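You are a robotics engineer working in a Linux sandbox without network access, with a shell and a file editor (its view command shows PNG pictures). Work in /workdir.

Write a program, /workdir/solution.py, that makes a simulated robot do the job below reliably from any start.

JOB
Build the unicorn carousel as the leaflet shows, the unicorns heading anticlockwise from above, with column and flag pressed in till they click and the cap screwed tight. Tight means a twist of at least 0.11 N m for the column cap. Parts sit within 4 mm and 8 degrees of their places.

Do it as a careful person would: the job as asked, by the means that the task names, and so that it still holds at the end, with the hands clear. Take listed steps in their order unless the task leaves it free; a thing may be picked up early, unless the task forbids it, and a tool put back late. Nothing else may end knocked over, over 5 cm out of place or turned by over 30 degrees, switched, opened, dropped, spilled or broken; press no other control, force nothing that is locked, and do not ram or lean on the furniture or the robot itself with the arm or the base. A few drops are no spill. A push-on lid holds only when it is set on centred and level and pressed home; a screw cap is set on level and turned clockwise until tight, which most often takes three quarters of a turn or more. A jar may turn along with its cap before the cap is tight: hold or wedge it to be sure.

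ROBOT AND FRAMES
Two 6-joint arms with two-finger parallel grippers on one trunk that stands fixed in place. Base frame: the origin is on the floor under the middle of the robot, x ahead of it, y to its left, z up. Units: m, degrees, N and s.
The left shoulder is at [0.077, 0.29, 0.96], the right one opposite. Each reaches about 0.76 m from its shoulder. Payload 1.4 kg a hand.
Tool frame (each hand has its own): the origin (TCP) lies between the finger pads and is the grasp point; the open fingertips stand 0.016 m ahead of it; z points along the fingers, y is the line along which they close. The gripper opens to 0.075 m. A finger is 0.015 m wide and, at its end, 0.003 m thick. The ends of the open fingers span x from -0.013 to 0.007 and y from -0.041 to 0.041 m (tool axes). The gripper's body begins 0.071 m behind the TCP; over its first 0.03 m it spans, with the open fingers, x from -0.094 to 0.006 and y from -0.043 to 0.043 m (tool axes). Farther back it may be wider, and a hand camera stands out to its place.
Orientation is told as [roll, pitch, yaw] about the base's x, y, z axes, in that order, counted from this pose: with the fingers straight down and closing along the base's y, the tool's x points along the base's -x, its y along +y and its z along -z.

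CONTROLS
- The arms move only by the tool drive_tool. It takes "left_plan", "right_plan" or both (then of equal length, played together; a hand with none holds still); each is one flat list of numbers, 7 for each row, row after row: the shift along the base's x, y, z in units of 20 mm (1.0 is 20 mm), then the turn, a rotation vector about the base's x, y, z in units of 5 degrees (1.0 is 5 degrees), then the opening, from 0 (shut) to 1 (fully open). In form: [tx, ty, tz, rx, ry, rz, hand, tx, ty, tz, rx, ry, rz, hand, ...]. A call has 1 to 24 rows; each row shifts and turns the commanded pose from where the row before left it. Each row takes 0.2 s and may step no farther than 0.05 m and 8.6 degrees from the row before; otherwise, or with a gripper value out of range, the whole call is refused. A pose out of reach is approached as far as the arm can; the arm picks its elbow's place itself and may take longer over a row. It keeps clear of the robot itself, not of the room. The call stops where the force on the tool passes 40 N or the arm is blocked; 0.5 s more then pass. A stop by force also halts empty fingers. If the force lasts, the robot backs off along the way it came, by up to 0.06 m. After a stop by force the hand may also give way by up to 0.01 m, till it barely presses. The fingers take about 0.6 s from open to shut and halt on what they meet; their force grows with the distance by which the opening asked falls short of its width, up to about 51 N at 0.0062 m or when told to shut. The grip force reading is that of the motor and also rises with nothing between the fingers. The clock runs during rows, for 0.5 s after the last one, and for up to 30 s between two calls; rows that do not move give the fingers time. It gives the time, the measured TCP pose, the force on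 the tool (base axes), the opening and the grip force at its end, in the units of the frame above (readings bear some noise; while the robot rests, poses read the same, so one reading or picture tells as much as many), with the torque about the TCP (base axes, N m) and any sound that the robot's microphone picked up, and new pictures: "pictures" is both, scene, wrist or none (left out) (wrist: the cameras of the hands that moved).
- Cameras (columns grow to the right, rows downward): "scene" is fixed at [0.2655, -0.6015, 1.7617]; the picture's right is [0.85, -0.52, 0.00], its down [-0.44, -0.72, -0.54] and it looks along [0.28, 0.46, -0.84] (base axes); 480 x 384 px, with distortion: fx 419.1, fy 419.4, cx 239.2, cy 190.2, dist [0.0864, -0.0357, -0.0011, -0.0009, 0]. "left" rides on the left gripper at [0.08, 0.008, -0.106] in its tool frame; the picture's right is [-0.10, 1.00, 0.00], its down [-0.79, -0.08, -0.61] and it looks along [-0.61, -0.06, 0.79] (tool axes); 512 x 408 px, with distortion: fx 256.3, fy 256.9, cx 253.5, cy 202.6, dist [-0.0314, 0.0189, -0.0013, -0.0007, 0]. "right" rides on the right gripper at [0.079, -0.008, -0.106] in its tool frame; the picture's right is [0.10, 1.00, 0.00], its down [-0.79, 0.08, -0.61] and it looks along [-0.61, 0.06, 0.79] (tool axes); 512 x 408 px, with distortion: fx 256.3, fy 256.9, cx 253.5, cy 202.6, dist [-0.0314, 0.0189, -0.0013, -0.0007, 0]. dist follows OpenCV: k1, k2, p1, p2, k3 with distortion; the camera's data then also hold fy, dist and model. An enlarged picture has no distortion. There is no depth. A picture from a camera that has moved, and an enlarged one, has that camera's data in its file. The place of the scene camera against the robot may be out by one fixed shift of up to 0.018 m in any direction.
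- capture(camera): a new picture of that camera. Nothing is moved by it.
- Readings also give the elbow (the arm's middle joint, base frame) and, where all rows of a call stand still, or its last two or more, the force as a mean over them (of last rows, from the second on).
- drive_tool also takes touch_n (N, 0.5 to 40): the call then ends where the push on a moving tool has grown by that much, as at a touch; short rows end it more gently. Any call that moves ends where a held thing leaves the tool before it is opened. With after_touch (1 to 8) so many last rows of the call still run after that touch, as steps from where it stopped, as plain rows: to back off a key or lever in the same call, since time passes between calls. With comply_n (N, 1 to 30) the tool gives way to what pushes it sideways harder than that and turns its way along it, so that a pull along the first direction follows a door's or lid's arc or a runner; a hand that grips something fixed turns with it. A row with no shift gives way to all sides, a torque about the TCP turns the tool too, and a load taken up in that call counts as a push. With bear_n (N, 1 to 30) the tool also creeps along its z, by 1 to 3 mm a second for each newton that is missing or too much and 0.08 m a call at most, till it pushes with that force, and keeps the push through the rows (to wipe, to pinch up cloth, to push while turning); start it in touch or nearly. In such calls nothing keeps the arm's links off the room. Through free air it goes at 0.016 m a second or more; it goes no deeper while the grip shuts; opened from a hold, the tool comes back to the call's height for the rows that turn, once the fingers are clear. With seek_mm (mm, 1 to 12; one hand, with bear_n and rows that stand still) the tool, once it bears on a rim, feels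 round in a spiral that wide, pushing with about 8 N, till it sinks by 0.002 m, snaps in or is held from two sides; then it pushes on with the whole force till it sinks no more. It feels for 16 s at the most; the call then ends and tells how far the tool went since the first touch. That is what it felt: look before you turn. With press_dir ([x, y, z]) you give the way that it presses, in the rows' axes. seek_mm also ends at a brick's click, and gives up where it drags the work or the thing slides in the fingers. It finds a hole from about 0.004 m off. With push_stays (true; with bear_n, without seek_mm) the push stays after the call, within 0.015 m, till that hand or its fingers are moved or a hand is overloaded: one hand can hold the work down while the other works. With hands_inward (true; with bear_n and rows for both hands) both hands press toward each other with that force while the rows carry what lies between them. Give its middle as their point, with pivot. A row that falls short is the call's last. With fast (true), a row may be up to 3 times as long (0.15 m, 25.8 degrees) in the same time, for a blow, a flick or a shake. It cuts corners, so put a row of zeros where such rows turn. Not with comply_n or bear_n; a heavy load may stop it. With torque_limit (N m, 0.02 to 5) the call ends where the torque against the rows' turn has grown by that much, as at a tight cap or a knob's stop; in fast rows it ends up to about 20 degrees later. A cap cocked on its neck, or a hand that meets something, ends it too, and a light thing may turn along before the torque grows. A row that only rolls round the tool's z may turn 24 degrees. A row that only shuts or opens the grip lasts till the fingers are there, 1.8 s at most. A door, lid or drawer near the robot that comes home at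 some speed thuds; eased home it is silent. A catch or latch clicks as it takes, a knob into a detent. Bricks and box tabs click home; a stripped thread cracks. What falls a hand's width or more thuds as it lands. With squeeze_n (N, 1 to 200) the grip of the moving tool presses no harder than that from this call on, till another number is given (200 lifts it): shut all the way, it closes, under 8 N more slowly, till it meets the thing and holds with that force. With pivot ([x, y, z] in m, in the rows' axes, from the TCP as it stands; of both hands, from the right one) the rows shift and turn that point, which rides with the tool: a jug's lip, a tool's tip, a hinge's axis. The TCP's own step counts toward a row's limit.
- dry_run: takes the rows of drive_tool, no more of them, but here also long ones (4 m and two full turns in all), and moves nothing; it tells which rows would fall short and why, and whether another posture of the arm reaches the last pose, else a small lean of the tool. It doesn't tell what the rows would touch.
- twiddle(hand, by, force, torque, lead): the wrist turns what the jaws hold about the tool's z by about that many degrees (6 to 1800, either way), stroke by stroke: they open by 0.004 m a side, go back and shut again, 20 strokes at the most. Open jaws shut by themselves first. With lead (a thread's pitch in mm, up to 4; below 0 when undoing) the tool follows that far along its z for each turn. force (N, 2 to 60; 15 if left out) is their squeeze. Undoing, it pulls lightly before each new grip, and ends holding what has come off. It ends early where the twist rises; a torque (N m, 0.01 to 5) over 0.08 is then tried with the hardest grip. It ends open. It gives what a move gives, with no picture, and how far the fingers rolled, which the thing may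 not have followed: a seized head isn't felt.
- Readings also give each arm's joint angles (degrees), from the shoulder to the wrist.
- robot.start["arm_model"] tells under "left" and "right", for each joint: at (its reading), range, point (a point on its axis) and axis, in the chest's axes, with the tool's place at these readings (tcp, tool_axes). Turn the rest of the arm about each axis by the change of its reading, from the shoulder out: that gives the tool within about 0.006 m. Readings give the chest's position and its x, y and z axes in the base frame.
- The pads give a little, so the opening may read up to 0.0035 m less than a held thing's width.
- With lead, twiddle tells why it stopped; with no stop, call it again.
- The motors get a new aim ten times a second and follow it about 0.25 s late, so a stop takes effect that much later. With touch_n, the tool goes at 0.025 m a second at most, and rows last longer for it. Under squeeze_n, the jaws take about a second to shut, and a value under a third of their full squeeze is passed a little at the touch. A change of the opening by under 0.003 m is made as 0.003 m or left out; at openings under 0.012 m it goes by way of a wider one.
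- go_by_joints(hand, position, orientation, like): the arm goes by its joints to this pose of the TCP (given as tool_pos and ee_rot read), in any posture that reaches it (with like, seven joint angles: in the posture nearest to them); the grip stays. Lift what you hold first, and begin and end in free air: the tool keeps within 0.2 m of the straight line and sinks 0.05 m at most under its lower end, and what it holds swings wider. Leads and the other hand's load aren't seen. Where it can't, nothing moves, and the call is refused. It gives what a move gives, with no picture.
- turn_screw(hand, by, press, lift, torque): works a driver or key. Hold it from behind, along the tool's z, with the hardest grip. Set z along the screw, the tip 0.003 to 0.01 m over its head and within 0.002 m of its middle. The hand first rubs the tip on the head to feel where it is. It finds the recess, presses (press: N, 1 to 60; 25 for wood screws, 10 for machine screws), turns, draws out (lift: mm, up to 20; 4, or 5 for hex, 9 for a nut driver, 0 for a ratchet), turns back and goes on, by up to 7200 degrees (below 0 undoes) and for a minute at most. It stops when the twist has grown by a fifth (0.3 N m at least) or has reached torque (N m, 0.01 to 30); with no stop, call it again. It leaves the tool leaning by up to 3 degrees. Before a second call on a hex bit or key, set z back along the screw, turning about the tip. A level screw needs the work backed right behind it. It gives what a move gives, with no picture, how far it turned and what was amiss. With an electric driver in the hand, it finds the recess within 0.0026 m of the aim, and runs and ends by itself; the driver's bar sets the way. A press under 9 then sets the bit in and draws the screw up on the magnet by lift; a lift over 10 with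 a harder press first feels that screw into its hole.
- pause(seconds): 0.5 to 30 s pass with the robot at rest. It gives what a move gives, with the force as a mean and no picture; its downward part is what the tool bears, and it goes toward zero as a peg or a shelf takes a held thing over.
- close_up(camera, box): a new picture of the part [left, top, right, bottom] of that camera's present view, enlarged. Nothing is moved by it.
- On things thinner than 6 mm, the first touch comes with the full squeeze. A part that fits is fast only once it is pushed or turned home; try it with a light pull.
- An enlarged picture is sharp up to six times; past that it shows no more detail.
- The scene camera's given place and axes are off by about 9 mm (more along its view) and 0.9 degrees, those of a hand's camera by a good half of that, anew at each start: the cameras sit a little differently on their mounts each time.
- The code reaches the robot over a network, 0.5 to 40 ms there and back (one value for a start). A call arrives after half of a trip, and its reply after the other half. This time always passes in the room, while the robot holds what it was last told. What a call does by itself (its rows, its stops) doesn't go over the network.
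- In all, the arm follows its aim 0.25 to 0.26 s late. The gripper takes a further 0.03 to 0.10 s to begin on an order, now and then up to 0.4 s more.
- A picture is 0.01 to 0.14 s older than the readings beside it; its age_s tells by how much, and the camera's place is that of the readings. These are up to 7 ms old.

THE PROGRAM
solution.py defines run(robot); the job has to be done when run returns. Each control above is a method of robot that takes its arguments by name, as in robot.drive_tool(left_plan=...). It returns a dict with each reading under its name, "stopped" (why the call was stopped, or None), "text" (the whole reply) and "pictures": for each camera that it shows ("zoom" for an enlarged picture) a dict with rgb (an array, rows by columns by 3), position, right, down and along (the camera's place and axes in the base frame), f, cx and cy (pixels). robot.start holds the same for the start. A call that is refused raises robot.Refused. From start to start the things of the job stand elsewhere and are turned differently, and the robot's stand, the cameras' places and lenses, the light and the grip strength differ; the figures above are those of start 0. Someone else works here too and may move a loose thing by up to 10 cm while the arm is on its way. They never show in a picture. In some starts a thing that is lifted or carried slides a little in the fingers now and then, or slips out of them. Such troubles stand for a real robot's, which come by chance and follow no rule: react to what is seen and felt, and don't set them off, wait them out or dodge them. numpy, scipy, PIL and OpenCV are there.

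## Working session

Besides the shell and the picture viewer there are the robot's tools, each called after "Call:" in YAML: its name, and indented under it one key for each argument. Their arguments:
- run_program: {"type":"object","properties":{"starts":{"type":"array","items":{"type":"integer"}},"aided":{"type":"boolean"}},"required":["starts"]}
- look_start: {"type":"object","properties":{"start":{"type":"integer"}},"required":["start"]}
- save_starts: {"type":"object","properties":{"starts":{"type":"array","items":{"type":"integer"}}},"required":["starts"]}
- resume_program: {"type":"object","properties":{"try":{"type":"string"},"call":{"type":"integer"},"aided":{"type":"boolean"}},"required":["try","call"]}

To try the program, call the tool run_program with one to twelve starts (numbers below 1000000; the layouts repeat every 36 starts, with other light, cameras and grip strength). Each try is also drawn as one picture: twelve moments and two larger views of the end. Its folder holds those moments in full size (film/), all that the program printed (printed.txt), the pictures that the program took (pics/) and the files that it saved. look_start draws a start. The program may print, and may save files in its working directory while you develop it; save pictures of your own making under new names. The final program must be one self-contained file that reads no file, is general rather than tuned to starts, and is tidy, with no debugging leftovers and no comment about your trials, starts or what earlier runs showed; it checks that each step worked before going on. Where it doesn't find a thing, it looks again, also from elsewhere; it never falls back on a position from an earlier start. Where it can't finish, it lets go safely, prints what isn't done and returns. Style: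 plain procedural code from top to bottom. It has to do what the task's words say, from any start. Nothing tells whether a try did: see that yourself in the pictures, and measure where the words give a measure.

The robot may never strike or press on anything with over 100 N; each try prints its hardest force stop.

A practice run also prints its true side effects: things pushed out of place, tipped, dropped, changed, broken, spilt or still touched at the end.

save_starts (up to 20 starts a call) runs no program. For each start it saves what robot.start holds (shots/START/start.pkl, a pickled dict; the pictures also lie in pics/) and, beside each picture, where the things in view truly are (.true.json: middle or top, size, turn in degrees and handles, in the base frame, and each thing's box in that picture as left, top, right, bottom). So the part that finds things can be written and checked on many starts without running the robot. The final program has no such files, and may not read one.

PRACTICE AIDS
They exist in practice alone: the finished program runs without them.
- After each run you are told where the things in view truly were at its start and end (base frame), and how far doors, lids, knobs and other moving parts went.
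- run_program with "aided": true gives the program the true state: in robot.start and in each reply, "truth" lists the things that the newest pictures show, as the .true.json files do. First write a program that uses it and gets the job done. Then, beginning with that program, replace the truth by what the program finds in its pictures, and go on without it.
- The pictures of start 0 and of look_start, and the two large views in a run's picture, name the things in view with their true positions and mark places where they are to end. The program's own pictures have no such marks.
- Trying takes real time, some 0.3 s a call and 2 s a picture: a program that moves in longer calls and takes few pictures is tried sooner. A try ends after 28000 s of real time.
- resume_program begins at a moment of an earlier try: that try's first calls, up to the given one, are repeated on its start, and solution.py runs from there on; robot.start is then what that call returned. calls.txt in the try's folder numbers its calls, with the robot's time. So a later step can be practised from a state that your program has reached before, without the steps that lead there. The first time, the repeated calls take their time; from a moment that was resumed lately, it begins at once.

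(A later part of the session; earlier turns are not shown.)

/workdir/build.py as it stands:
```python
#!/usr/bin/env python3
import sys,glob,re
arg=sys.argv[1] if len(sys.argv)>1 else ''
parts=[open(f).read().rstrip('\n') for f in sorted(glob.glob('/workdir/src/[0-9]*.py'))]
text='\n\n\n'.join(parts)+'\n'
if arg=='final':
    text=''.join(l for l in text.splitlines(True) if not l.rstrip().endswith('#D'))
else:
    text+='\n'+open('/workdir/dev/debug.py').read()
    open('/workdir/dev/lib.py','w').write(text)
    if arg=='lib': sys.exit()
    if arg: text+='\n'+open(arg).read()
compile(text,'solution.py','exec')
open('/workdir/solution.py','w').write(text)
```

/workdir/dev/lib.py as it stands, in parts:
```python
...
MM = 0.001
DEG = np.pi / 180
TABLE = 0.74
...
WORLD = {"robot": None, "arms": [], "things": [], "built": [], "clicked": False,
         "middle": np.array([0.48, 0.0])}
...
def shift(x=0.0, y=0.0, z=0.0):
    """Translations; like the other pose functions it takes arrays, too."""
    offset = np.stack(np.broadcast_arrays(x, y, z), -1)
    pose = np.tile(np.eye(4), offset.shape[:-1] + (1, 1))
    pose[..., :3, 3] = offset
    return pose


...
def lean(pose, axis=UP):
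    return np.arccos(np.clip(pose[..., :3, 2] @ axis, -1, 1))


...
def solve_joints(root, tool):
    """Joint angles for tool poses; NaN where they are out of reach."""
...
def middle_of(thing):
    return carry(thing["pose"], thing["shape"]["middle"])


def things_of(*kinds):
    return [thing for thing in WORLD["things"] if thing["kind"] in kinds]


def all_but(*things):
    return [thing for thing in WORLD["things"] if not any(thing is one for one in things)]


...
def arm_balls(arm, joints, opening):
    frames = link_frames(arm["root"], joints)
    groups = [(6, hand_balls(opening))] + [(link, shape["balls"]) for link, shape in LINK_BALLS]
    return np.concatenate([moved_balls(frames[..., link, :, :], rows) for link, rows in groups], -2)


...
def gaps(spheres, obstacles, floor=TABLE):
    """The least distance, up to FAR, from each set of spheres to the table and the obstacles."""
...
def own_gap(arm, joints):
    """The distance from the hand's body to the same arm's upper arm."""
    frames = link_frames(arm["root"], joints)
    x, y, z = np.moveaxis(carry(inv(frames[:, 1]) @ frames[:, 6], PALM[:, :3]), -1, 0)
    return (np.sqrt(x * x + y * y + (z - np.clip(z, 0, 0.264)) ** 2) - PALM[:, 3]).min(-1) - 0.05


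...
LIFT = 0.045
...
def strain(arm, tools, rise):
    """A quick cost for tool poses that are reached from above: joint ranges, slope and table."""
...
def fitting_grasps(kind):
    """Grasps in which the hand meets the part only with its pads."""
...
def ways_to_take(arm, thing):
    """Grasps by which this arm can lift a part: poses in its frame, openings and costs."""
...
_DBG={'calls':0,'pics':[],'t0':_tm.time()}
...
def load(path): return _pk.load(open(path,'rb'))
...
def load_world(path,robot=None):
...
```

```bash
cd /workdir; grep -nE "straw" runs/072_start54/log.txt | cut -c1-170 | head -60; ls runs/072_start54/ runs/072_start54/film
```

```text
23:[131|329] recognise long straw share 0.89 colours 0.99 [ 217.  -471.9  745.8] lean 90.0 moved 1.1
25:[136|340] recognise short straw share 0.79 colours 0.91 [ 407.2 -202.9  748.7] lean 0.0 moved 1.5
27:[141|353] recognise long straw share 0.91 colours 0.94 [ 244.3 -516.8  769.5] lean 0.4 moved 3.5
29:[146|364] recognise short straw share 0.79 colours 0.48 [ 198.3 -110.6  747.7] lean 0.4 moved 2.2
42:[161|398] room long straw inf
43:[161|398] room short straw inf
44:[161|398] plan short straw right 0.3
46:[164|405] take short straw right share 0.86 colours 0.86 [0.1 0.3 0. ][ 0.09 -0.06 -0.  ]
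48:[178|438] recognise short straw share 0.80 colours 0.98 [ 440.8 -343.7  757.2] lean 0.5 moved 2.9
50:[178|438] room long straw 0.2
51:[178|438] room short straw inf
52:[178|438] MISHAP the short straw cannot be taken or pushed
53:[182|447] recognise short straw share 0.82 colours 0.74 [ 197.7 -111.3  748.9] lean 1.2 moved 1.4
318:[455|972] choose long straw 6.3 0.0
319:[455|972] PUT long straw real 638 MB 718
320:[455|972] MISHAP the long straw cannot be taken or pushed
323:[468|1027] recognise long straw share 0.83 colours 0.95 [ 217.2 -472.6  745.9] lean 90.6 moved 0.8
325:[468|1027] choose long straw 6.2 0.0
326:[468|1027] MISHAP the long straw cannot be taken or pushed
329:[478|1061] recognise long straw share 0.89 colours 0.97 [ 217.6 -472.8  746.3] lean 90.0 moved 0.5
331:[478|1061] choose long straw 6.2 0.0
332:[478|1061] MISHAP the long straw cannot be taken or pushed
335:[487|1089] recognise long straw share 0.77 colours 0.84 [ 217.  -472.6  743.3] lean 92.2 moved 2.0
337:[487|1089] choose long straw 6.3 0.0
339:[500|1133] recognise long straw share 0.83 colours 0.85 [ 210.3 -510.3  746. ] lean 90.1 moved 5.2
341:[500|1133] plan long straw right 3.2
343:[504|1143] take long straw right share 0.88 colours 0.93 [-1.1 -0.2 -0.1][-0.19 -2.16 -0.71]
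348:[512|1163] look long straw [0.81 0.89] [37 54] [ 0.1 -0.2 -0.2][-1.45  0.73  0.  ]
353:[520|1176] look long straw [0.76 0.91] [33 53] [0.1 0.1 0.1][-0.52  0.18 -0.01]
358:[523|1179] look long straw [0.84 0.85] [32 53] [ 0.1 -0.2  0. ][-0.17  0.12  0.  ]
363:[526|1182] look long straw [0.7  0.89] [30 54] [ 0.  -0.3 -0.1][-0.12 -0.26  0.  ]
368:[530|1188] look long straw [0.75 0.84] [32 50] [-0.5  0.2 -0.1][-0.18 -0.33 -0.01]
372:[530|1188] choose long straw 0.4 0.0
373:[530|1188] PUT long straw real 802 MB 718
374:[530|1188] plan long straw right 0.4
376:[536|1210] take long straw right share 0.83 colours 0.94 [-0.9 -0.5 -0. ][ 0.31  0.12 -0.  ]
381:[546|1234] look long straw [0.83 0.65] [54 31] [-3.6 -3.   1.5][ 0.06  0.4  -0.03]
386:[552|1244] look long straw [0.8 0.9] [50 29] [ 0.4  0.4 -0.4][-0.25  0.38  0.  ]
391:[555|1247] look long straw [0.88 0.77] [49 30] [ 0.3  0.2 -0.2][-0.1   0.29  0.  ]
396:[558|1250] look long straw [0.86 0.83] [50 29] [ 0.  -0.1 -0.1][-0.35 -0.31  0.01]
401:[561|1253] look long straw [0.8  0.96] [45 27] [ 0.1 -0.3  0.1][-0.14 -0.01  0.  ]
405:[565|1258] look long straw [0.82 0.96] [49 27] [0. 0. 0.][-0.29 -0.2   0.  ]
409:[569|1262] look long straw [0.79 0.88] [19 50] [ 1.4 -0.   0.3][-0.04 -0.04 -0.07]
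413:[569|1262] choose short straw 6.3 0.0
414:[569|1262] PUT short straw real 879 MB 718
415:[569|1262] MISHAP the short straw cannot be taken or pushed
418:[580|1298] recognise short straw share 0.85 colours 0.45 [ 197.2 -110.3  748.4] lean 0.7 moved 1.8
420:[580|1298] choose short straw 6.4 0.0
421:[580|1298] MISHAP the short straw cannot be taken or pushed
424:[590|1331] recognise short straw share 0.83 colours 0.63 [ 197.8 -111.1  749.4] lean 0.6 moved 1.2
426:[590|1331] choose short straw 6.4 0.0
427:[590|1331] MISHAP the short straw cannot be taken or pushed
430:[598|1354] recognise short straw share 0.82 colours 0.49 [ 198.3 -110.9  747.6] lean 0.1 moved 2.2
432:[598|1354] choose short straw 6.4 0.0
433:[598|1354] MISHAP the short straw cannot be taken or pushed
436:[606|1380] recognise short straw share 0.85 colours 0.90 [ 198.3 -108.9  747.7] lean 0.5 moved 2.8
438:[606|1380] choose short straw 6.4 0.0
439:[606|1380] MISHAP the short straw cannot be taken or pushed
442:[616|1415] recognise short straw share 0.84 colours 0.60 [ 198.7 -109.6  748.3] lean 0.4 moved 1.4
444:[616|1415] choose short straw 6.4 0.0
runs/072_start54/:
calls.txt
end.pkl
film
film.png
fit
log.txt
looks
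pics
printed.txt
s01.pkl
s02.pkl
s03.pkl
s04.pkl
s05.pkl
s06.pkl
solution.py
w01.pkl
w02.pkl
w03.pkl
w04.pkl
w05.pkl
w06.pkl
w07.pkl
w08.pkl
w09.pkl

runs/072_start54/film:
00_0s.png
01_42s.png
02_100s.png
03_158s.png
04_231s.png
05_340s.png
06_523s.png
07_731s.png
08_906s.png
09_1074s.png
10_1329s.png
11_1521s.png
```

```bash
cd /workdir; sed -n 325,372p src/80_handling.py; cat src/50_room.py
```

```text
    base, camera, home = axle[0], pictures[-1]["pose"], axle[0]["home"]
    base["pose"] = home
    ride()
    best = (0.5, [one["pose"] for one in axle + pictures], home)
    for attempt, doubt in enumerate((8, 0, 12, 0, 16, 20, 24)):
        jitter = RANDOM.normal(0, attempt > 1, 6) * np.r_[[2 * MM] * 3, DEG, DEG, 0]
        base["pose"], pictures[-1]["pose"] = nudged(home, jitter), camera
        ride()
        fit(pictures[-1:], [(axle, doubt * MM)],
            carousel_beliefs(axle, home, max(doubt / 2 - 1, 3)))
        fit(pictures, [(axle, 5 * MM * (doubt > 0))],
            carousel_beliefs(axle, home, max(doubt / 4 - 1, 1))
            + [near(picture, 2, 0.4) for picture in pictures[1:]])
        say("  axle", f"{share_of(axle, 0):.2f} {share_of(axle, -1):.2f}", sum(one["points"] for one in axle), "base", md(difference(base["pose"], home)), "cam", md(difference(pictures[-1]["pose"], camera)), "deck", dg(difference(axle[1]["pose"], base["pose"])[3:5]) if axle[1:] else "")  #D
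        if share_of(axle) > best[0]:
            shown = doubt > 12 or share_of(axle[:2], 0) > 0.5
            best = (share_of(axle), [one["pose"] for one in axle + pictures],
                    shift(*base["pose"][:2, 3], TABLE) if shown else home)
        if best[0] > 0.7 - 0.03 * attempt:
            break
    for one, pose in zip(axle + pictures, best[1]):
        one["pose"] = pose
    base["home"] = best[2]
    ride(axle)
    if best[0] <= 0.5: say("  colours", *[f"{colour_share(pictures, one):.2f}" for one in axle])  #D
    if best[0] <= 0.5 and max(colour_share(pictures, one) for one in axle[:2]) < 0.6:
        raise Trouble("the carousel is not as it was")
    return axle


def look(arm, point, spread=(1, 1), span=0):
    """Fit the carousel and the held part, which may be off by spread, in both hands' pictures.

    At the first look, span tells by how many degrees the deck may have spun.
    """
    thing, home = arm["held"], carousel()[0]["home"]
    pictures = both_views(arm, thing, point)
    looked(pictures, arm, thing, spread, span or 9)  #D
    study(pictures, thing, spread, span or 9)
    check_grip(arm)
    if share_of([thing]) < 0.5 or any(
            count > 15 and share < 0.7 and colour_share([picture], thing) < 0.35
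            for picture, share, count in zip(pictures, thing["match"], thing["points"])):
        find_in_hand(arm, pictures)
    if span and thing["kind"] == "pole":
        was = thing["pose"]  #D
        refit(thing, pictures, 2 * MM, (2, 2))
        say("  ends", md(difference(thing["pose"], was)))  #D
# ------------------------------------------------------------------------------------ clearance

FAR = 0.04
FINGER = joined(*[balls((front, half, z), (back, half, z), radius) for z, front, back, half, radius
                  in [(13.5, 4.5, -4.5, 1.5, 2.5), (8, 4, -10, 2, 3), (1, 3, -17, 2.5, 4),
                      (-8, 2, -26, 3.5, 5), (-19, 1, -37, 5.5, 6.5), (-31, -1, -49, 8, 9),
                      (-45, -3, -64, 10, 11), (-60, -4, -84, 12, 13)]],
                balls((3, 9, -26), (3, 22, -63), 5.5))["balls"]
PALM = joined(balls((-4, -28, -76), (-4, 28, -76), 11),
              *[balls((-2, y, -76), (-86, y, -76), 9) for y in (-36, 36)],
              *[balls((-14, y, -86), (-76, y, -84), 17) for y in (-28, 0, 28)],
              balls((-44, 0, -110), (-44, 0, -180), 31), balls((-5, 0, -113), (60, 0, -115), 10),
              balls((87, 0, -115), (87, 0, -115), 24))["balls"]
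IN_VIEW = 2 * len(FINGER) + 33
LINK_BALLS = [(3, joined(balls((0, 0, 0), (0, 0, 0), 42), balls((-70, 0, 74), (-50, 0, 74), 38))),
              (2, joined(balls((-60, 0, 60), (-60, 0, 220), 38))),
              (1, joined(balls((0, 0, 135), (0, 0, 264), 48)))]
ARM_SOLIDS = [(6, joined(box((-96, -62, -98), (8, 62, -30)), box((-50, -48, -30), (8, 48, 17)),
                         rod(31, -200, -95, (-44, 0)), box((-20, -8, -122), (70, 8, -106)),
                         rod(24, -135, -95, (87, 0)))),
              (3, joined(box((-100, -35, -38), (38, 35, 108)))),
              (2, joined(box((-95, -36, -40), (30, 36, 80)), rod(36, 60, 245, (-60, 0)))),
              (1, joined(rod(45, -40, 300)))]


def hand_balls(opening):
    """Spheres (x, y, z, radius) that fill the hand; the camera's come last."""
    sides = np.repeat([1, -1, 0], [len(FINGER), len(FINGER), len(PALM)])[:, None] * [0, 0.5, 0, 0]
    return np.r_[FINGER, FINGER * [1, -1, 1, 1], PALM] + np.multiply.outer(opening, sides)


def arm_balls(arm, joints, opening):
    frames = link_frames(arm["root"], joints)
    groups = [(6, hand_balls(opening))] + [(link, shape["balls"]) for link, shape in LINK_BALLS]
    return np.concatenate([moved_balls(frames[..., link, :, :], rows) for link, rows in groups], -2)


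def moved_balls(pose, rows):
    centres = carry(pose, rows[..., :3])
    return np.concatenate([centres, np.broadcast_to(rows[..., 3:], centres.shape[:-1] + (1,))], -1)


def arm_things(arm, joints=None):
    """The arm as obstacles for the other one."""
    frames = link_frames(arm["root"], posture(arm) if joints is None else joints)
    return [{"shape": shape, "pose": frames[link], "berth": 0.02} for link, shape in ARM_SOLIDS]


def gaps(spheres, obstacles, floor=TABLE):
    """The least distance, up to FAR, from each set of spheres to the table and the obstacles."""
    flat = spheres.reshape(-1, 4)
    order = np.argsort(flat[:, 2] - flat[:, 3])
    centres, radii = flat[order, :3], flat[order, 3]
    lows = centres[:, 2] - radii
    least = np.minimum(lows - floor, FAR)
    for thing in obstacles:
        pose, shape, berth = thing["pose"], thing["shape"], thing.get("berth", 0)
        middle, span = middle_of(thing), shape["radius"] + berth + FAR
        count = np.searchsorted(lows, middle[2] + span)
        apart = centres[:count] - middle
        near = np.flatnonzero(np.einsum("ij,ij->i", apart, apart) < (span + radii[:count]) ** 2)
        if not len(near):
            continue
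        local = (centres[near] - pose[:3, 3]) @ pose[:3, :3]
        for solid in shape["solids"]:
            x, y, z = (abs(local - solid[:3]) - solid[3:6]).T
            side = (np.hypot(np.maximum(x, 0), np.maximum(y, 0))
                    + np.minimum(np.maximum(x, y), 0) - solid[6])
            distance = (np.hypot(np.maximum(side, 0), np.maximum(z, 0))
                        + np.minimum(np.maximum(side, z), 0))
            least[near] = np.minimum(least[near], distance - radii[near] - berth)
    result = np.empty(len(flat))
    result[order] = least
    return result.reshape(spheres.shape[:-1]).min(-1)


def own_gap(arm, joints):
    """The distance from the hand's body to the same arm's upper arm."""
    frames = link_frames(arm["root"], joints)
    x, y, z = np.moveaxis(carry(inv(frames[:, 1]) @ frames[:, 6], PALM[:, :3]), -1, 0)
    return (np.sqrt(x * x + y * y + (z - np.clip(z, 0, 0.264)) ** 2) - PALM[:, 3]).min(-1) - 0.05


def room(arm, joints, obstacles=None):
    """The clearance of the arm, and of what it holds, at these postures."""
    if obstacles is None:
        obstacles = all_but(arm["held"]) + arm_things(other(arm))
    spheres = arm_balls(arm, joints, arm["width"])
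    if arm["held"]:
        load = moved_balls(tool_pose(arm["root"], joints) @ arm["grip"],
                           arm["held"]["shape"]["balls"])
        spheres = np.concatenate([spheres, load], -2)
    return np.minimum(gaps(spheres, obstacles), own_gap(arm, joints))


def free_way(arm, start, end):
    """Whether the straight way between two postures is clear; near tight ends less room will do."""
    distance = 0.45 * abs(end - start).max()
    part = np.linspace(0, 1, int(distance / 0.012) + 2)
    rooms = room(arm, start + part[:, None] * (end - start))
    needed = np.minimum(rooms[0] + 0.12 * distance * part, rooms[-1] + 0.12 * distance * (1 - part))
    return bool((rooms > np.minimum(needed - 2 * MM, 0.022)).all())


def escape(arm, joints):
    """Small steps from a posture in a tight spot out into the open, upward if in doubt."""
    path, gap = [joints], room(arm, joints[None])[0]
    for _ in range(25):
        if gap > 0.027:
            break
        tool = tool_pose(arm["root"], path[-1])
        size = np.clip(gap, 5 * MM, 0.015) * np.repeat([1, 2], 3)
        steps = RANDOM.normal(0, 1, (120, 6))
        steps[:60, 3:] = 0
        steps = unit(steps) * size
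        options = solve_joints(arm["root"], np.array([nudged(tool, step) for step in steps]))
        rooms, good = np.full(len(options), -1.0), leeway(options) > min(leeway(path[-1]), 0)
        rooms[good] = room(arm, options[good])
        gains = (rooms - gap + 0.3 * steps[:, 2]) * (rooms > min(gap, 0.012))
        if gains.max() > 0:
            path, gap = path + [options[gains.argmax()]], rooms[gains.argmax()]
    return path


def join_up(arm, start, goal):
    """A clear path between two postures in the open, or None: paths grow from both ends."""
    if free_way(arm, start, goal):
        return [start, goal]
    grown = [[start]], [[goal]]
    for number, spread in enumerate(np.repeat([10, 20, 35, 20, 45, 20, 45], 2) * DEG):
        own, far = grown[number % 2], grown[1 - number % 2]
        tips, aims = [np.array([path[-1] for path in paths]) for paths in (own, far)]
        stops = RANDOM.choice(tips, 120)
        rise = shift(*RANDOM.uniform((-0.08, -0.05, 0), (0.03, 0.05, 0.16), (30, 3)).T)
        stops[:30] = solve_joints(arm["root"], rise @ tool_pose(arm["root"], stops[:30]))
        stops[30:] += (RANDOM.uniform(0, 0.7, (90, 1)) * (RANDOM.choice(aims, 90) - stops[30:])
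                       + RANDOM.normal(0, spread, (90, 6)))
        stops = stops[leeway(stops) > 0]
        stops = stops[room(arm, stops) > 0.028]
        for stop in sorted(stops, key=lambda stop: norm(stop - start) + norm(stop - goal))[:24]:
            path = own[norm(tips - stop, axis=1).argmin()]
            if free_way(arm, path[-1], stop):
                own.append(path + [stop])
                for i in norm(aims - stop, axis=1).argsort()[:2]:
                    if free_way(arm, stop, aims[i]):
                        return (own[-1] + far[i][::-1])[::1 - 2 * (number % 2)]
    return None


def find_way(arm, goal):
    """A clear path to a posture, or None."""
    away, back = escape(arm, posture(arm)), escape(arm, goal)
    between = join_up(arm, away[-1], back[-1])
    if between is None:
        return None
    path = away[:-1] + between + back[::-1][1:]
    for i in range(len(path) - 2, 0, -1):
        if free_way(arm, path[i - 1], path[i + 1]):
            del path[i]
    return path[1:]


def travel(arm, goal):
    for _ in range(3):
        path = find_way(arm, goal)
        if path:
            return follow(arm, path)
    raise NoWay(f"there is no clear way for the {arm['side']} arm")
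```

```bash
cd /workdir; ./build.py lib; cat > dev/t54.py <<'EOF'
from lib import *
from lib import _DBG
import lib
_DBG['draw']=0;_DBG['looks']=0; lib.say=print
load_world('../runs/072_start54/w09.pkl')
for t in WORLD['things']:
    print(t['kind'], t['placed'], np.round(middle_of(t)*1000), round(float(lean(t['pose'])/DEG)))
thing=[t for t in things_of('short straw') if not t['placed'] and middle_of(t)[0]<0.25][0]
for arm in WORLD['arms']:
    holds,costs=fitting_grasps(thing['kind'])
    tools=thing['pose']@holds
    s=strain(arm,tools,LIFT)
    print(arm['side'],arm['root'][:3,3],np.isfinite(s).sum(), np.sort(s)[:5])
    h,o,c=ways_to_take(arm,thing)
    print(len(h),c[:5])
EOF
./py t54.py; cat src/20_arm.py
```

```text
stand False [-13.   0. 488.] 0
walls False [295. -73. 840.] 0
base False [ 352. -108.  764.] 0
leaflet False [ 692. -103.  874.] 30
deck True [ 352. -108.  788.] 0
canopy False [454. 312. 777.] 6
column True [ 352. -108.  870.] 0
unicorn board False [382. 186. 754.] 0
pole board False [ 380. -405.  753.] 0
purple unicorn False [285. 138. 777.] 0
white unicorn False [286. 188. 777.] 0
purple unicorn False [286. 238. 778.] 0
white unicorn False [287. 288. 778.] 0
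pole True [378. -58. 837.] 0
pole True [ 404. -135.  837.] 2
pole True [302. -83. 837.] 0
pole True [ 327. -158.  837.] 0
disc True [ 352. -108.  768.] 0
cap False [508. -22. 752.] 0
crown False [ 487. -130.  753.] 0
flag False [ 396. -392.  753.] 90
long straw True [ 327. -158.  807.] 0
short straw False [ 441. -344.  758.] 0
long straw True [378. -58. 807.] 0
short straw False [ 198. -111.  750.] 1
left [0.05 0.3  0.96] 956 [0.01 0.01 0.01 0.01 0.01]
0 []
right [ 0.07 -0.3   0.96] 1240 [0.01 0.01 0.01 0.01 0.01]
0 []
# ------------------------------------------------------------------------------------ arm model

JOINT_AXES = (Z, Y, Y, Y, X, Z)
JOINT_STEPS = [shift(*step) for step in [
    (0, 0, 0), (0.02, 0, 0), (0, 0, 0.264), (-0.06, 0, 0.245), (0, 0, 0.074), (0, 0, 0)]]
TOOL_STEP = np.array([0.044, 0.0, 0.1663])
LOWEST = np.array([-143, -80, 26, -83, -83, -113]) * DEG
HIGHEST = np.array([143, 112, 165, 83, 83, 113]) * DEG
RESERVE = 4.6 * DEG                                                 # left beyond these ranges
LINK_MASSES = [(1, 1.4, (0, 0, 0.13)), (2, 1.0, (-0.05, 0, 0.12)), (3, 0.45, (0, 0, 0.05)),
               (4, 0.35, (0, 0, 0.02)), (5, 0.65, (0, 0, 0.07))]
STIFFNESS = np.array([80, 80, 80, 20, 10, 10])                      # N m per radian
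FRICTION = np.array([0.35, 1.1, 0.7, 0.75, 0.5, 0.55]) * DEG        # lag behind the command
SCATTER = np.array([0.1, 0.18, 0.16, 0.15, 0.16, 0.15]) * DEG       # of where a joint stops
SAG = np.array([0, 0.05, 0, 0.35, 0.9, 0]) * DEG                    # per N m, unseen by the motors
PLAY = np.array([0.16, 0.05, 0.03, 0.04, 0.08, 0.07]) * DEG
JAW = 0.075


def link_frames(root, joints):
    """The frames of the six links and of the tool."""
    frames = [root]
    for i, axis in enumerate(JOINT_AXES):
        frames.append(frames[-1] @ JOINT_STEPS[i] @ turn(axis, joints[..., i]))
    return np.stack(frames[1:] + [frames[-1] @ shift(*TOOL_STEP)], -3)


def tool_pose(root, joints):
    return link_frames(root, joints)[..., 6, :, :]


def solve_joints(root, tool):
    """Joint angles for tool poses; NaN where they are out of reach."""
    wrist = inv(root) @ tool @ shift(*-TOOL_STEP)
    swing = bearing(wrist[..., :3, 3])
    flat = turn(Z, -swing) @ wrist
    pitch = wrapped(np.arctan2(flat[..., 0, 2], flat[..., 2, 2]) - np.pi / 2) + np.pi / 2
    out = flat[..., 0, 3] - 0.02 - 0.074 * np.sin(pitch)
    high = flat[..., 2, 3] - 0.074 * np.cos(pitch)
    upper, fore = 0.264, np.hypot(0.06, 0.245)
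    cosine = (out ** 2 + high ** 2 - upper ** 2 - fore ** 2) / (2 * upper * fore)
    bend = np.arccos(np.where(abs(cosine) <= 1, cosine, np.nan))
    shoulder = np.arctan2(out, high) - np.arctan2(fore * np.sin(bend), upper + fore * cosine)
    elbow = bend + np.arctan2(0.06, 0.245)
    return np.stack([swing, shoulder, elbow, pitch - shoulder - elbow,
                     np.arcsin(np.clip(-flat[..., 1, 2], -1, 1)),
                     np.arctan2(flat[..., 1, 0], flat[..., 1, 1])], -1)


def leeway(joints):
    """How far the joints are from the ends of their ranges; negative if out of reach."""
    return np.nan_to_num(np.minimum(joints - LOWEST, HIGHEST - joints), nan=-1).min(-1)


def jacobian(frames, point):
    """How a point that rides on the tool shifts and turns with each joint."""
    axes = np.stack([frames[..., i, :3, axis] for i, axis in enumerate(JOINT_AXES)], -2)
    shifts = np.cross(axes, point[..., None, :] - frames[..., :6, :3, 3])
    return np.swapaxes(np.concatenate([shifts, axes], -1), -1, -2)


def weight_torques(joints):
    frames = link_frames(np.eye(4), joints)
    return sum(-9.81 * mass * jacobian(frames, carry(frames[..., link, :, :], centre))[..., 2, :]
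               * (np.arange(6) <= link) for link, mass, centre in LINK_MASSES)


def bent(arm, joints):
    """By how much the links stand off from what the motors read."""
    return arm["offset"] + arm["sag"] * weight_torques(joints)


def posture(arm):
    return arm["read"] + bent(arm, arm["read"]) - arm["play"] * arm["slack"]


def tool_now(arm):
    return tool_pose(arm["root"], posture(arm))


def other(arm):
    return next(one for one in WORLD["arms"] if one is not arm)


def read_tool(reply, side):
    pose = shift(*reply[side + "_tool_pos"])
    pose[:3, :3] = Rotation.from_euler("xyz", reply[side + "_ee_rot"], degrees=True).as_matrix()
    return pose @ turn(Y, np.pi)


def read_joints(arm, reply):
    """The motors' angles, refined by the tool pose, which is told with more digits."""
    told, flip = np.array(reply[arm["side"] + "_joint angles"]), -arm["sign"]
    joints = np.array([flip * told[0], told[1], told[3], told[4],
                       flip * (told[5] - 90), flip * told[6]]) * DEG
    frames = link_frames(arm["stand"], joints)
    scale = np.repeat([0.1 * MM, 0.1 * DEG, 0.1 * DEG, 0.1 * DEG], 3)
    matrix = np.r_[jacobian(frames, frames[6, :3, 3]), np.eye(6)] / scale[:, None]
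    error = np.r_[difference(read_tool(reply, arm["side"]), frames[6]), np.zeros(6)] / scale
    return joints + np.linalg.lstsq(matrix, error, rcond=None)[0]


def new_arm(side, sign, start):
    picture = start["pictures"][side]
    camera = standing(picture["position"], picture["along"], picture["right"])
    mount = inv(read_tool(start, side)) @ camera
    stand = shift(0.06, 0.3 * sign, 0.96)
    arm = {"side": side, "sign": sign, "stand": stand, "root": stand, "mount": mount,
           "given mount": mount, "offset": np.zeros(6), "sag": SAG, "play": PLAY,
           "slack": np.zeros(6), "lag": np.array([-FRICTION, FRICTION]), "opening": JAW,
           "width": JAW, "held": None, "lost": False, "grip": np.eye(4),
           "lens": {key: picture[key] for key in ("f", "cx", "cy")},
           "grey": np.full(3, 125, np.float32), "size": np.array(picture["rgb"].shape[1::-1])}
    arm["read"] = read_joints(arm, start)
    arm["command"] = arm["read"].copy()
    return arm
```

View /workdir/runs/072_start54/film/11_1521s.png

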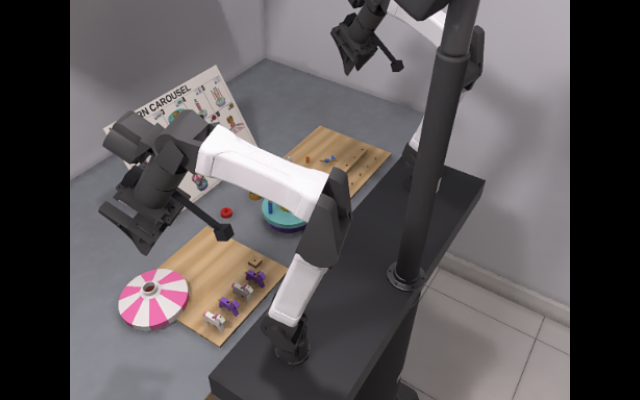

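```bash
cd /workdir; cat src/45_parts.py; cat >> dev/t54.py <<'EOF'
for arm in WORLD['arms']:
    holds,costs=fitting_grasps(thing['kind'])
    tools=thing['pose']@holds
    tools=shift(z=1.8*MM)@tools
    s=strain(arm,tools,LIFT)
    k=np.isfinite(s)
    J=solve_joints(arm['root'],tools[k])
    sp=arm_balls(arm,J,0.022)
    print(arm['side'],'own',np.sum(own_gap(arm,J)>0.01),'of',k.sum())
    for t in all_but(thing):
        g=gaps(sp,[t],0)
        if (g<0.003).any(): print('  ',t['kind'],np.sum(g<0.003), np.round(np.sort(g)[-3:]*1000,1))
    g=gaps(sp,all_but(thing),0); g2=gaps(sp,[],TABLE)
    o=np.argsort(-np.minimum(g,own_gap(arm,J)-0.01))[:5]
    print(np.round(g[o]*1000,1),np.round(g2[o]*1000,1),np.round(own_gap(arm,J)[o]*1000), np.round(J[o]/DEG))
EOF
./py t54.py | tail -32
```

```text
HOLES = [(56, 0), (0, 56), (-56, 0), (0, -56)]
RACK_HOLES = [(-61, y) for y in (-75, -25, 25, 75)]
UNICORN_PEGS = [(-95, y) for y in (-50, 0, 50, 100)]
BOARD = 8.5
COAT = np.r_[lattice((-16, -5, 6, 17), (-3, 3), (18, 29)), [(-23, 0, 4), (22, 0, 4), (27, 0, 42)]]
HAIR = [(-26, 0, 25), (-28, 0, 18), (9, 0, 44), (12, 0, 50)]
SLAB = plank((-140, -135, 0), (140, 135, BOARD))


def straw_shape(length, colour):
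    return joined(
        lathe([(3.3, 1), (4.4, 0), (5.9, 0), (5.9, length), (4.4, length), (3.3, length - 1),
               (3.3, 1, 0)]),
        rod(6, 0, length), balls((0, 0, 6), (0, 0, length - 6), 6.5),
        painted(colour, *[circle(4, z, 4) for z in np.linspace(2, length - 2, 4)]), rests=(0, 90))


def unicorn_shape(*paints):
    blocks = [[(-21, 13.5), (21, 13.5), (21, 32), (-21, 32)],
              [(-27, 0), (-22.3, 0), (-11, 16.5), (-22.9, 20)],
              [(20.1, 0), (25.4, 0), (20.3, 21), (10.7, 16)],
              [(10.3, 31), (22.4, 31), (22.3, 44), (20.5, 50.5), (12.6, 51.3)],
              [(18.5, 41.4), (30.1, 37.4), (32.6, 40.9), (20.7, 50.6)]]
    return joined(
        prism([(-27, 0), (-22.3, 0), (-13, 13.5), (12.2, 13.5), (20.1, 0), (25.4, 0), (20.3, 21),
               (22.4, 31), (22.3, 40.1), (30.1, 37.4), (32.6, 40.9), (20.7, 50.6), (12.6, 51.3),
               (10.3, 32), (-21, 32), (-21, 21), (-22.9, 20)], 5.85, parts=["lines"]),
        *[prism(corners, 5.85, parts=["blocks"]) for corners in blocks],
        prism([(6.4, 31.8), (9.5, 32), (16.1, 51.1), (13.5, 54.3), (7.1, 45.3)], 2.5),
        prism([(-30.8, 14.2), (-26.9, 12.6), (-21.1, 23.1), (-21.1, 31.3), (-28, 28.5)], 2.8),
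        lathe([(4, 32, 0), (3.2, 32)], hides=False),
        box((-31, -6, 0), (25, 6, 32)), box((6, -6, 32), (33, 6, 60)),
        balls((-25, 0, 23), (16, 0, 23), 8), balls((-22, 0, 6), (-22, 0, 6), 7),
        balls((21, 0, 6), (21, 0, 6), 7), balls((15, 0, 40), (25, 0, 48), 9),
        *paints, rests=(0, 90, -90))


SHAPES = {
    "base": joined(
        lathe([(0, 0), (62, 0), (62, 17.6), (58, 21.7), (3.9, 21.7), (3.9, 44.6), (2.7, 46),
               (0, 46)]),
        rod(62, 0, 22), rod(4, 22, 46), painted("purple", circle(58, 4), circle(55, 20)),
        rests=[0], level=True),
    "disc": joined(
        lathe([(4.2, 1.4), (5.6, 0), (24.7, 0), (24.7, 10), (5.6, 10), (4.2, 8.6), (4.2, 1.4, 0)]),
        rod(25, 0, 10), hoop(20, 5, 5.5), painted("white", circle(22, 10), circle(13, 10, 6)),
        surround=circle(40, 0), rests=[0]),
    "deck": joined(
        lathe([(4.3, 0, 0), (75, 0), (75, 15), (25.5, 15), (25.5, 31), (23.45, 31), (22.25, 29.8),
               (22.25, 15, 0), (4.3, 15), (4.3, 0, 0)]),
        *[lathe([(4, 15, 0), (3.1, 15)], hole, hides=False) for hole in HOLES],
        rod(75, 0, 15), rod(25.5, 15, 31), hoop(67.5, 7.5, 8), hoop(40, 7.5, 8),
        painted("teal", circle(72, 3), circle(72, 13)), rests=[0]),
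    "hole": joined(lathe([(4, 15, 0), (3.1, 15)], hides=False), rod(4, 3, 15)),
    "column": joined(
        lathe([(0, 0), (21, 0, 0), (22.1, 4.7), (22.1, 108.5), (17.7, 121, 0), (13.5, 128, 0),
               (16.7, 129.6), (12.9, 130, 0), (12.9, 159), (0, 159)]),
        rod(22.2, 0, 115), rod(18, 115, 131), rod(13.5, 131, 159),
        balls((0, 0, 22), (0, 0, 105), 23), hoop(17, 5, 5), balls((0, 0, 130), (0, 0, 146), 15),
        painted("pink", *[circle(19, z, 8) for z in (7, 40, 73, 106)]),
        rests=(0, 90), yaws=(0, 180)),
    "pole": joined(
        lathe([(0, 0), (2, 0), (3, 1, 0), (3, 123), (2, 124), (0, 124)]), rod(3, 0, 124),
        balls((0, 0, 3), (0, 0, 121), 3.5),
        *[painted(colour, lattice([0], [0], range(2, 124, 12))) for colour in ("brass", "gold")],
        rests=[90], lies=(90, 0)),
    "short straw": straw_shape(19.4, "orange"),
    "long straw": straw_shape(40, "blue"),
    "purple unicorn": unicorn_shape(painted("purple", COAT)),
    "white unicorn": unicorn_shape(painted("pink", HAIR), painted("white", COAT)),
    "fallen unicorn": unicorn_shape(),
    "canopy": joined(
        lathe([(80, 0), (80, 17.7), (23.5, 44), (16.3, 45.8), (16.3, 56), (13.8, 56),
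               (13.8, 40, 0)]),
        rod(80, 0, 22), rod(68, 22, 28), rod(55, 28, 34), rod(42, 34, 40), rod(29, 40, 45),
        rod(16.3, 45, 56), hoop(72, 9, 9), hoop(45, 24, 9),
        painted("pink", circle(76, 15, 15), circle(50, 30, 9)), rests=(0, 180)),
    "cap": joined(
        lathe([(13.5, 0), (16.1, 0), (16.1, 12.1, 0), (15.3, 12.9), (5.95, 12.9), (5.95, 22.8),
               (3.9, 22.8), (2.57, 21.5), (2.57, 10, 0)]),
        rod(16.1, 0, 13), rod(6, 13, 23), hoop(10, 6.5, 6.5), balls((0, 0, 17), (0, 0, 17), 7),
        painted("red", circle(14, 2, 8), circle(14, 11, 8), circle(4, 21, 4)),
        rests=(0, 90, 150), yaws=(0, 180)),
    "crown": joined(
        lathe([(17, 1.2), (18.2, 0, 0), (19.55, 0), (19.55, 15, 0), (17, 15), (17, 1.2, 0)]),
        *[prism([(-6.7, 15), (6.7, 15), (0, 24.7)], 1, turn(Z, 45 * DEG * k) @ shift(y=18.3 * MM))
          for k in range(8)],
        rod(19.6, 0, 25), hoop(13, 7, 7), hoop(13, 18, 7),
        painted("brass", circle(18, 3), circle(18, 13)),
        rests=(0, 90, 180), yaws=(0, 11, 22, 34, 180)),
    "flag": joined(
        lathe([(0, 0), (1.4, 0), (2.5, 1, 0), (2.5, 16, 0), (3.9, 16), (6, 18), (6, 28.2),
               (3.9, 30.1), (2.5, 30.1, 0), (2.5, 58), (0, 58)]),
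        prism([(2, 38.1), (33.9, 47.2), (2, 56.1)], 0.7),
        rod(2.5, 0, 58), rod(6, 16, 30),
        box((2, -1, 38), (18, 1, 56)), box((18, -1, 43), (34, 1, 52)),
        balls((0, 0, 3), (0, 0, 55), 3), balls((0, 0, 23), (0, 0, 23), 7),
        balls((8, 0, 47), (29, 0, 47), 4),
        painted("blue", circle(4, 19, 4), circle(4, 27, 4),
                [(6, 0, 42), (6, 0, 52), (12, 0, 47), (19, 0, 47), (26, 0, 47)]),
        painted("wood", lattice([0], [0], (3, 8, 13, 34, 45, 55))), rests=(95, -95)),
    "board": joined(
        SLAB, painted("wood", square(128, BOARD)), surround=square(152, 0),
        rests=[0], yaws=(0, 90), level=True),
    "pole board": joined(
        SLAB, plank((-74, -90, BOARD), (-48, 90, 26.7)),
        *[rod(3, BOARD, 17, (-111, y)) for _, y in RACK_HOLES], level=True),
    "unicorn board": joined(
        SLAB, plank((-68, -113, BOARD), (-42, -87, 20)),
        *[rod(3, BOARD, 30, peg) for peg in UNICORN_PEGS],
        painted("purple", [(x + along, y, 34) for x, y in UNICORN_PEGS for along in (-15, 0, 15)]),
        level=True),
    "leaflet": joined(
        plank((-210, -1, 0), (210, 1, 305)),
        painted("white", lattice(range(-200, 201, 50), [0], (8, 100, 190, 298))),
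        surround=lattice(range(-200, 201, 50), [-15], [-10]), rests=[-30], level=True,
        area=((0.15, -0.2), (0.5, 0.2))),
    "stand": joined(box((-200, -500, 0), (175, 500, 905)), rod(45, 893, 975, (60, 300)),
                    rod(45, 893, 975, (60, -300))),
    "walls": joined(box((-800, -900, -700), (700, -710, 900)),
                    box((-800, 850, -700), (700, 950, 900)),
                    box((240, -900, 420), (700, 900, 900))),
    "carousel": joined(rod(80, 0, 165), rod(22, 165, 225)),
    "unknown": joined(box((160, -900, 700), (1200, 900, 880)),
                      box((680, -330, 700), (1200, 330, 1020))),
}

# The column's stripes are fitted, too, while it is held; a pink one lies round its x axis.
STRIPES = 6
SHAPES["column"]["in hand"] = joined(SHAPES["column"], {"lines": [
    np.r_[end + 6 * UP, end + 106 * UP] * MM for end in circle(22.15, 0, 4 * STRIPES)[1::2]]})

# How each part is held: its width, the stretch of its axis that the pads may take, the squeeze
# in N and, unless it is round, the directions from which the hand may come.
HOLDS = {"disc": (49.4, 0, 10, 20),
         "deck": (51, 16, 31, 40),
         "column": (44.2, 45, 105, 20),
         "pole": (6, 35, 122, 15),
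         "short straw": (11.8, 0, 19.4, 2),
         "long straw": (11.8, 0, 40, 2),
         "purple unicorn": (11.7, 14, 32, 1.5, (0, 180)),
         "white unicorn": (11.7, 14, 32, 1.5, (0, 180)),
         "fallen unicorn": (62, 12, 26, 3, (90, 270)),
         "canopy": (32.6, 46, 56, 1),
         "cap": (32.2, 0, 12, 6),
         "crown": (39.1, 0, 15, 4),
         "flag": (12, 18, 28, 30)}
WEIGHTS = {"deck": 2.0, "column": 0.7, "canopy": 0.6}
REVERSIBLE = ("disc", "pole", "short straw", "long straw")
CLICKING = ("column", "flag")
STRAWS, UNICORNS = ("short straw", "long straw"), ("purple unicorn", "white unicorn")
THIN = ("column", "canopy", "cap", "crown")

# How each part goes on its carrier: the heights in the carrier's frame at which it is seated, is
# let go, meets the carrier and is clear of it; the height of the place on the part that meets it;
# and the forces with which it is pushed home, one after another.
Fit = namedtuple("Fit", "seated released meets clear mouth forces")
FITS = {"disc": Fit(21.7, 21.7, 46, 46, 0, (1, 2, 3)),
        "deck": Fit(31.1, 31.1, 46, 46, 0, (2, 4, 6)),
        "column": Fit(18, 18, 33, 34, 0, (19, 21, 24, 27)),
        "pole": Fit(3, 3, 15, 15, 0, (0.8, 1.2)),
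        "short straw": Fit(12, 111, 124, 124, 0, ()),
        "long straw": Fit(12, 104, 124, 124, 0, ()),
        "purple unicorn": Fit(17.9, 85.5, 110.5, 124, 13.5, ()),
        "white unicorn": Fit(38.5, 85.5, 110.5, 124, 13.5, ()),
        "canopy": Fit(91.3, 119, 119, 159, 40, ()),
        "cap": Fit(155.5, 155.5, 159, 159, 0, (0, 0.5, 1)),
        "crown": Fit(135.2, 140, 162.9, 173, 0, (0.5, 1, 2)),
        "flag": Fit(13, 13, 22.8, 22.8, 0, (8, 12, 16, 20, 25))}

ANCHORS = ("base", "deck", "column", "canopy", "cap")
# By how many mm and degrees parts may stand off their seats.
LOOSENESS = {"pole": (0.4, (0.3, 0.3, 0.1)), "canopy": (0.5, 0.7), "cap": ((0.3, 0.3, 1.5), 0.5),
             "purple unicorn": (0.4, (2, 2, 5)), "white unicorn": (0.4, (2, 2, 5))}
left own 1387 of 1387
   stand 1387 [0.1 1.  1.2]
   base 54 [40. 40. 40.]
   deck 251 [40. 40. 40.]
   column 216 [40. 40. 40.]
   pole 3 [40. 40. 40.]
   pole 4 [40. 40. 40.]
   pole 315 [40. 40. 40.]
   pole 139 [40. 40. 40.]
   disc 11 [40. 40. 40.]
[ -9.1  -9.6 -10.4 -10.5 -12.7] [8.3 3.5 5.4 5.7 1.8] [221. 223. 226. 222. 225.] [[ -52.   45.  111.   12.   35. -111.]
 [ -57.   38.  117.   -2.   42.   52.]
 [ -57.   39.  114.    2.   45.   56.]
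 [ -52.   46.  108.   18.   33. -107.]
 [ -57.   41.  107.   15.   43.   65.]]
right own 1662 of 1662
   stand 1662 [0.7 1.2 1.9]
   base 102 [40. 40. 40.]
   deck 316 [40. 40. 40.]
   column 274 [40. 40. 40.]
   pole 82 [40. 40. 40.]
   pole 13 [40. 40. 40.]
   pole 324 [40. 40. 40.]
   pole 198 [40. 40. 40.]
   disc 11 [40. 40. 40.]
   long straw 48 [40. 40. 40.]
   long straw 35 [40. 40. 40.]
[1.9 0.7 0.6 0.6 0.4] [ 5.3 11.9 11.9 11.9  7.9] [129. 120. 121. 123.  91.] [[ 20.  31. 146.  14. -35.  76.]
 [ 21.  26. 148.  12. -34.  80.]
 [ 21.  27. 148.  13. -34.  79.]
 [ 21.  27. 147.  14. -33.  78.]
 [ 59.  53.  96.  66.   2.  -5.]]
```

```bash
cd /workdir; ls shots | tr '\n' ' '; cat > /tmp/mx.py <<'EOF'
import json,glob,os
for s in sorted(os.listdir('shots'),key=int):
    seen={}
    for f in glob.glob(f'shots/{s}/**/*.true.json',recursive=True):
        d=json.load(open(f))
        d=d if isinstance(d,list) else d.get('things',d)
        for t in d:
            p=t.get('middle') or t.get('top')
            seen[t['name']]=p
    o=sorted([(round(p[0],3),round(p[1],3),n) for n,p in seen.items() if p and p[2]<0.9 and p[2]>0.7])[:3]
    print(s,o)
EOF
python3 /tmp/mx.py; cat src/10_poses.py | sed -n 1,118p | grep -A8 "def hand_pose"
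```

```text
0 1 10 11 12 13 14 15 16 17 18 19 2 3 4 5 6 7 8 9 0 []
1 []
2 []
3 []
4 []
5 []
6 []
7 []
8 []
9 []
10 []
11 []
12 []
13 []
14 []
15 []
16 []
17 []
18 []
19 []
def hand_pose(heading, tilt):
    """Fingers down, then tipped forward along the heading; the camera is on the near side."""
    return turn(Z, heading) @ turn(Y, np.pi - tilt)
```

View /workdir/runs/072_start54/film.png

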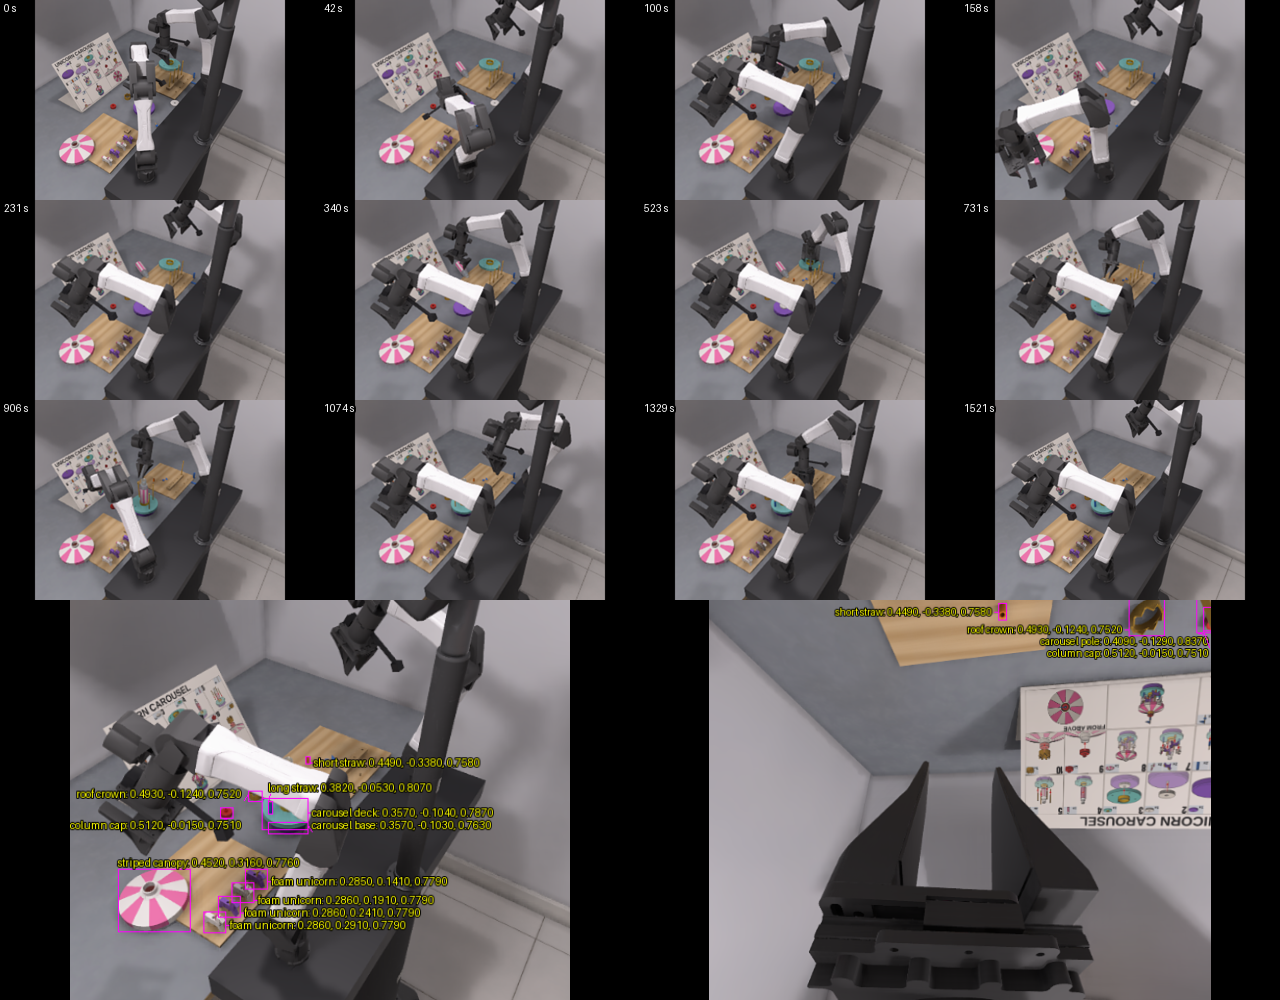

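```bash
cd /workdir; ls runs/072_start54/pics | tail -5; ls runs/072_start54/pics | wc -l; ls runs/072_start54/fit | head -3;  ls runs/072_start54/fit | wc -l; ls shots/18 shots/18/*; python3 -c "
import json,glob
f=glob.glob('shots/18/**/*scene*.true.json',recursive=True)[0]
d=json.load(open(f)); print(type(d)); print(str(d)[:600])"; sed -n 570,582p runs/072_start54/calls.txt | cut -c1-150
```

```text
700_zoom.png
702_zoom.json
702_zoom.png
705_zoom.json
705_zoom.png
472
0009.jpg
0012.jpg
0014.jpg
229
shots/18/start.pkl

shots/18:
pics
start.pkl

shots/18/pics:
000_left.json
000_left.png
000_left.true.json
000_right.json
000_right.png
000_right.true.json
000_scene.json
000_scene.png
000_scene.true.json
<class 'dict'>
{'time_s': 0.0, 'things': [{'name': 'carousel base', 'centre': [0.359, -0.103, 0.763], 'size': [0.124, 0.124, 0.046], 'yaw': -87.0, 'tilt': 0, 'foot_top_z': [0.74, 0.786], 'box': [202, 172, 212, 182]}, {'name': 'bearing disc', 'centre': [0.234, -0.237, 0.745], 'size': [0.05, 0.05, 0.01], 'yaw': 13.0, 'tilt': 0, 'foot_top_z': [0.74, 0.75], 'box': [212, 232, 228, 250]}, {'name': 'carousel deck', 'centre': [0.459, -0.549, 0.763], 'size': [0.15, 0.15, 0.031], 'yaw': 78.0, 'tilt': 6, 'foot_top_z': [0.738, 0.788], 'box': [330, 217, 386, 269]}, {'name': 'carousel pole', 'centre': [0.327, -0.327, 0.81
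570 1276.2 s drive_tool
571 1278.4 s drive_tool
572 1281.5 s drive_tool
573 1284.5 s drive_tool
574 1284.6 s close_up
575 1288.7 s drive_tool
576 1288.8 s close_up
577 1294.1 s drive_tool
578 1294.1 s close_up
579 1298.4 s drive_tool
580 1298.4 s close_up
581 1311.2 s drive_tool
582 1313.7 s drive_tool
```

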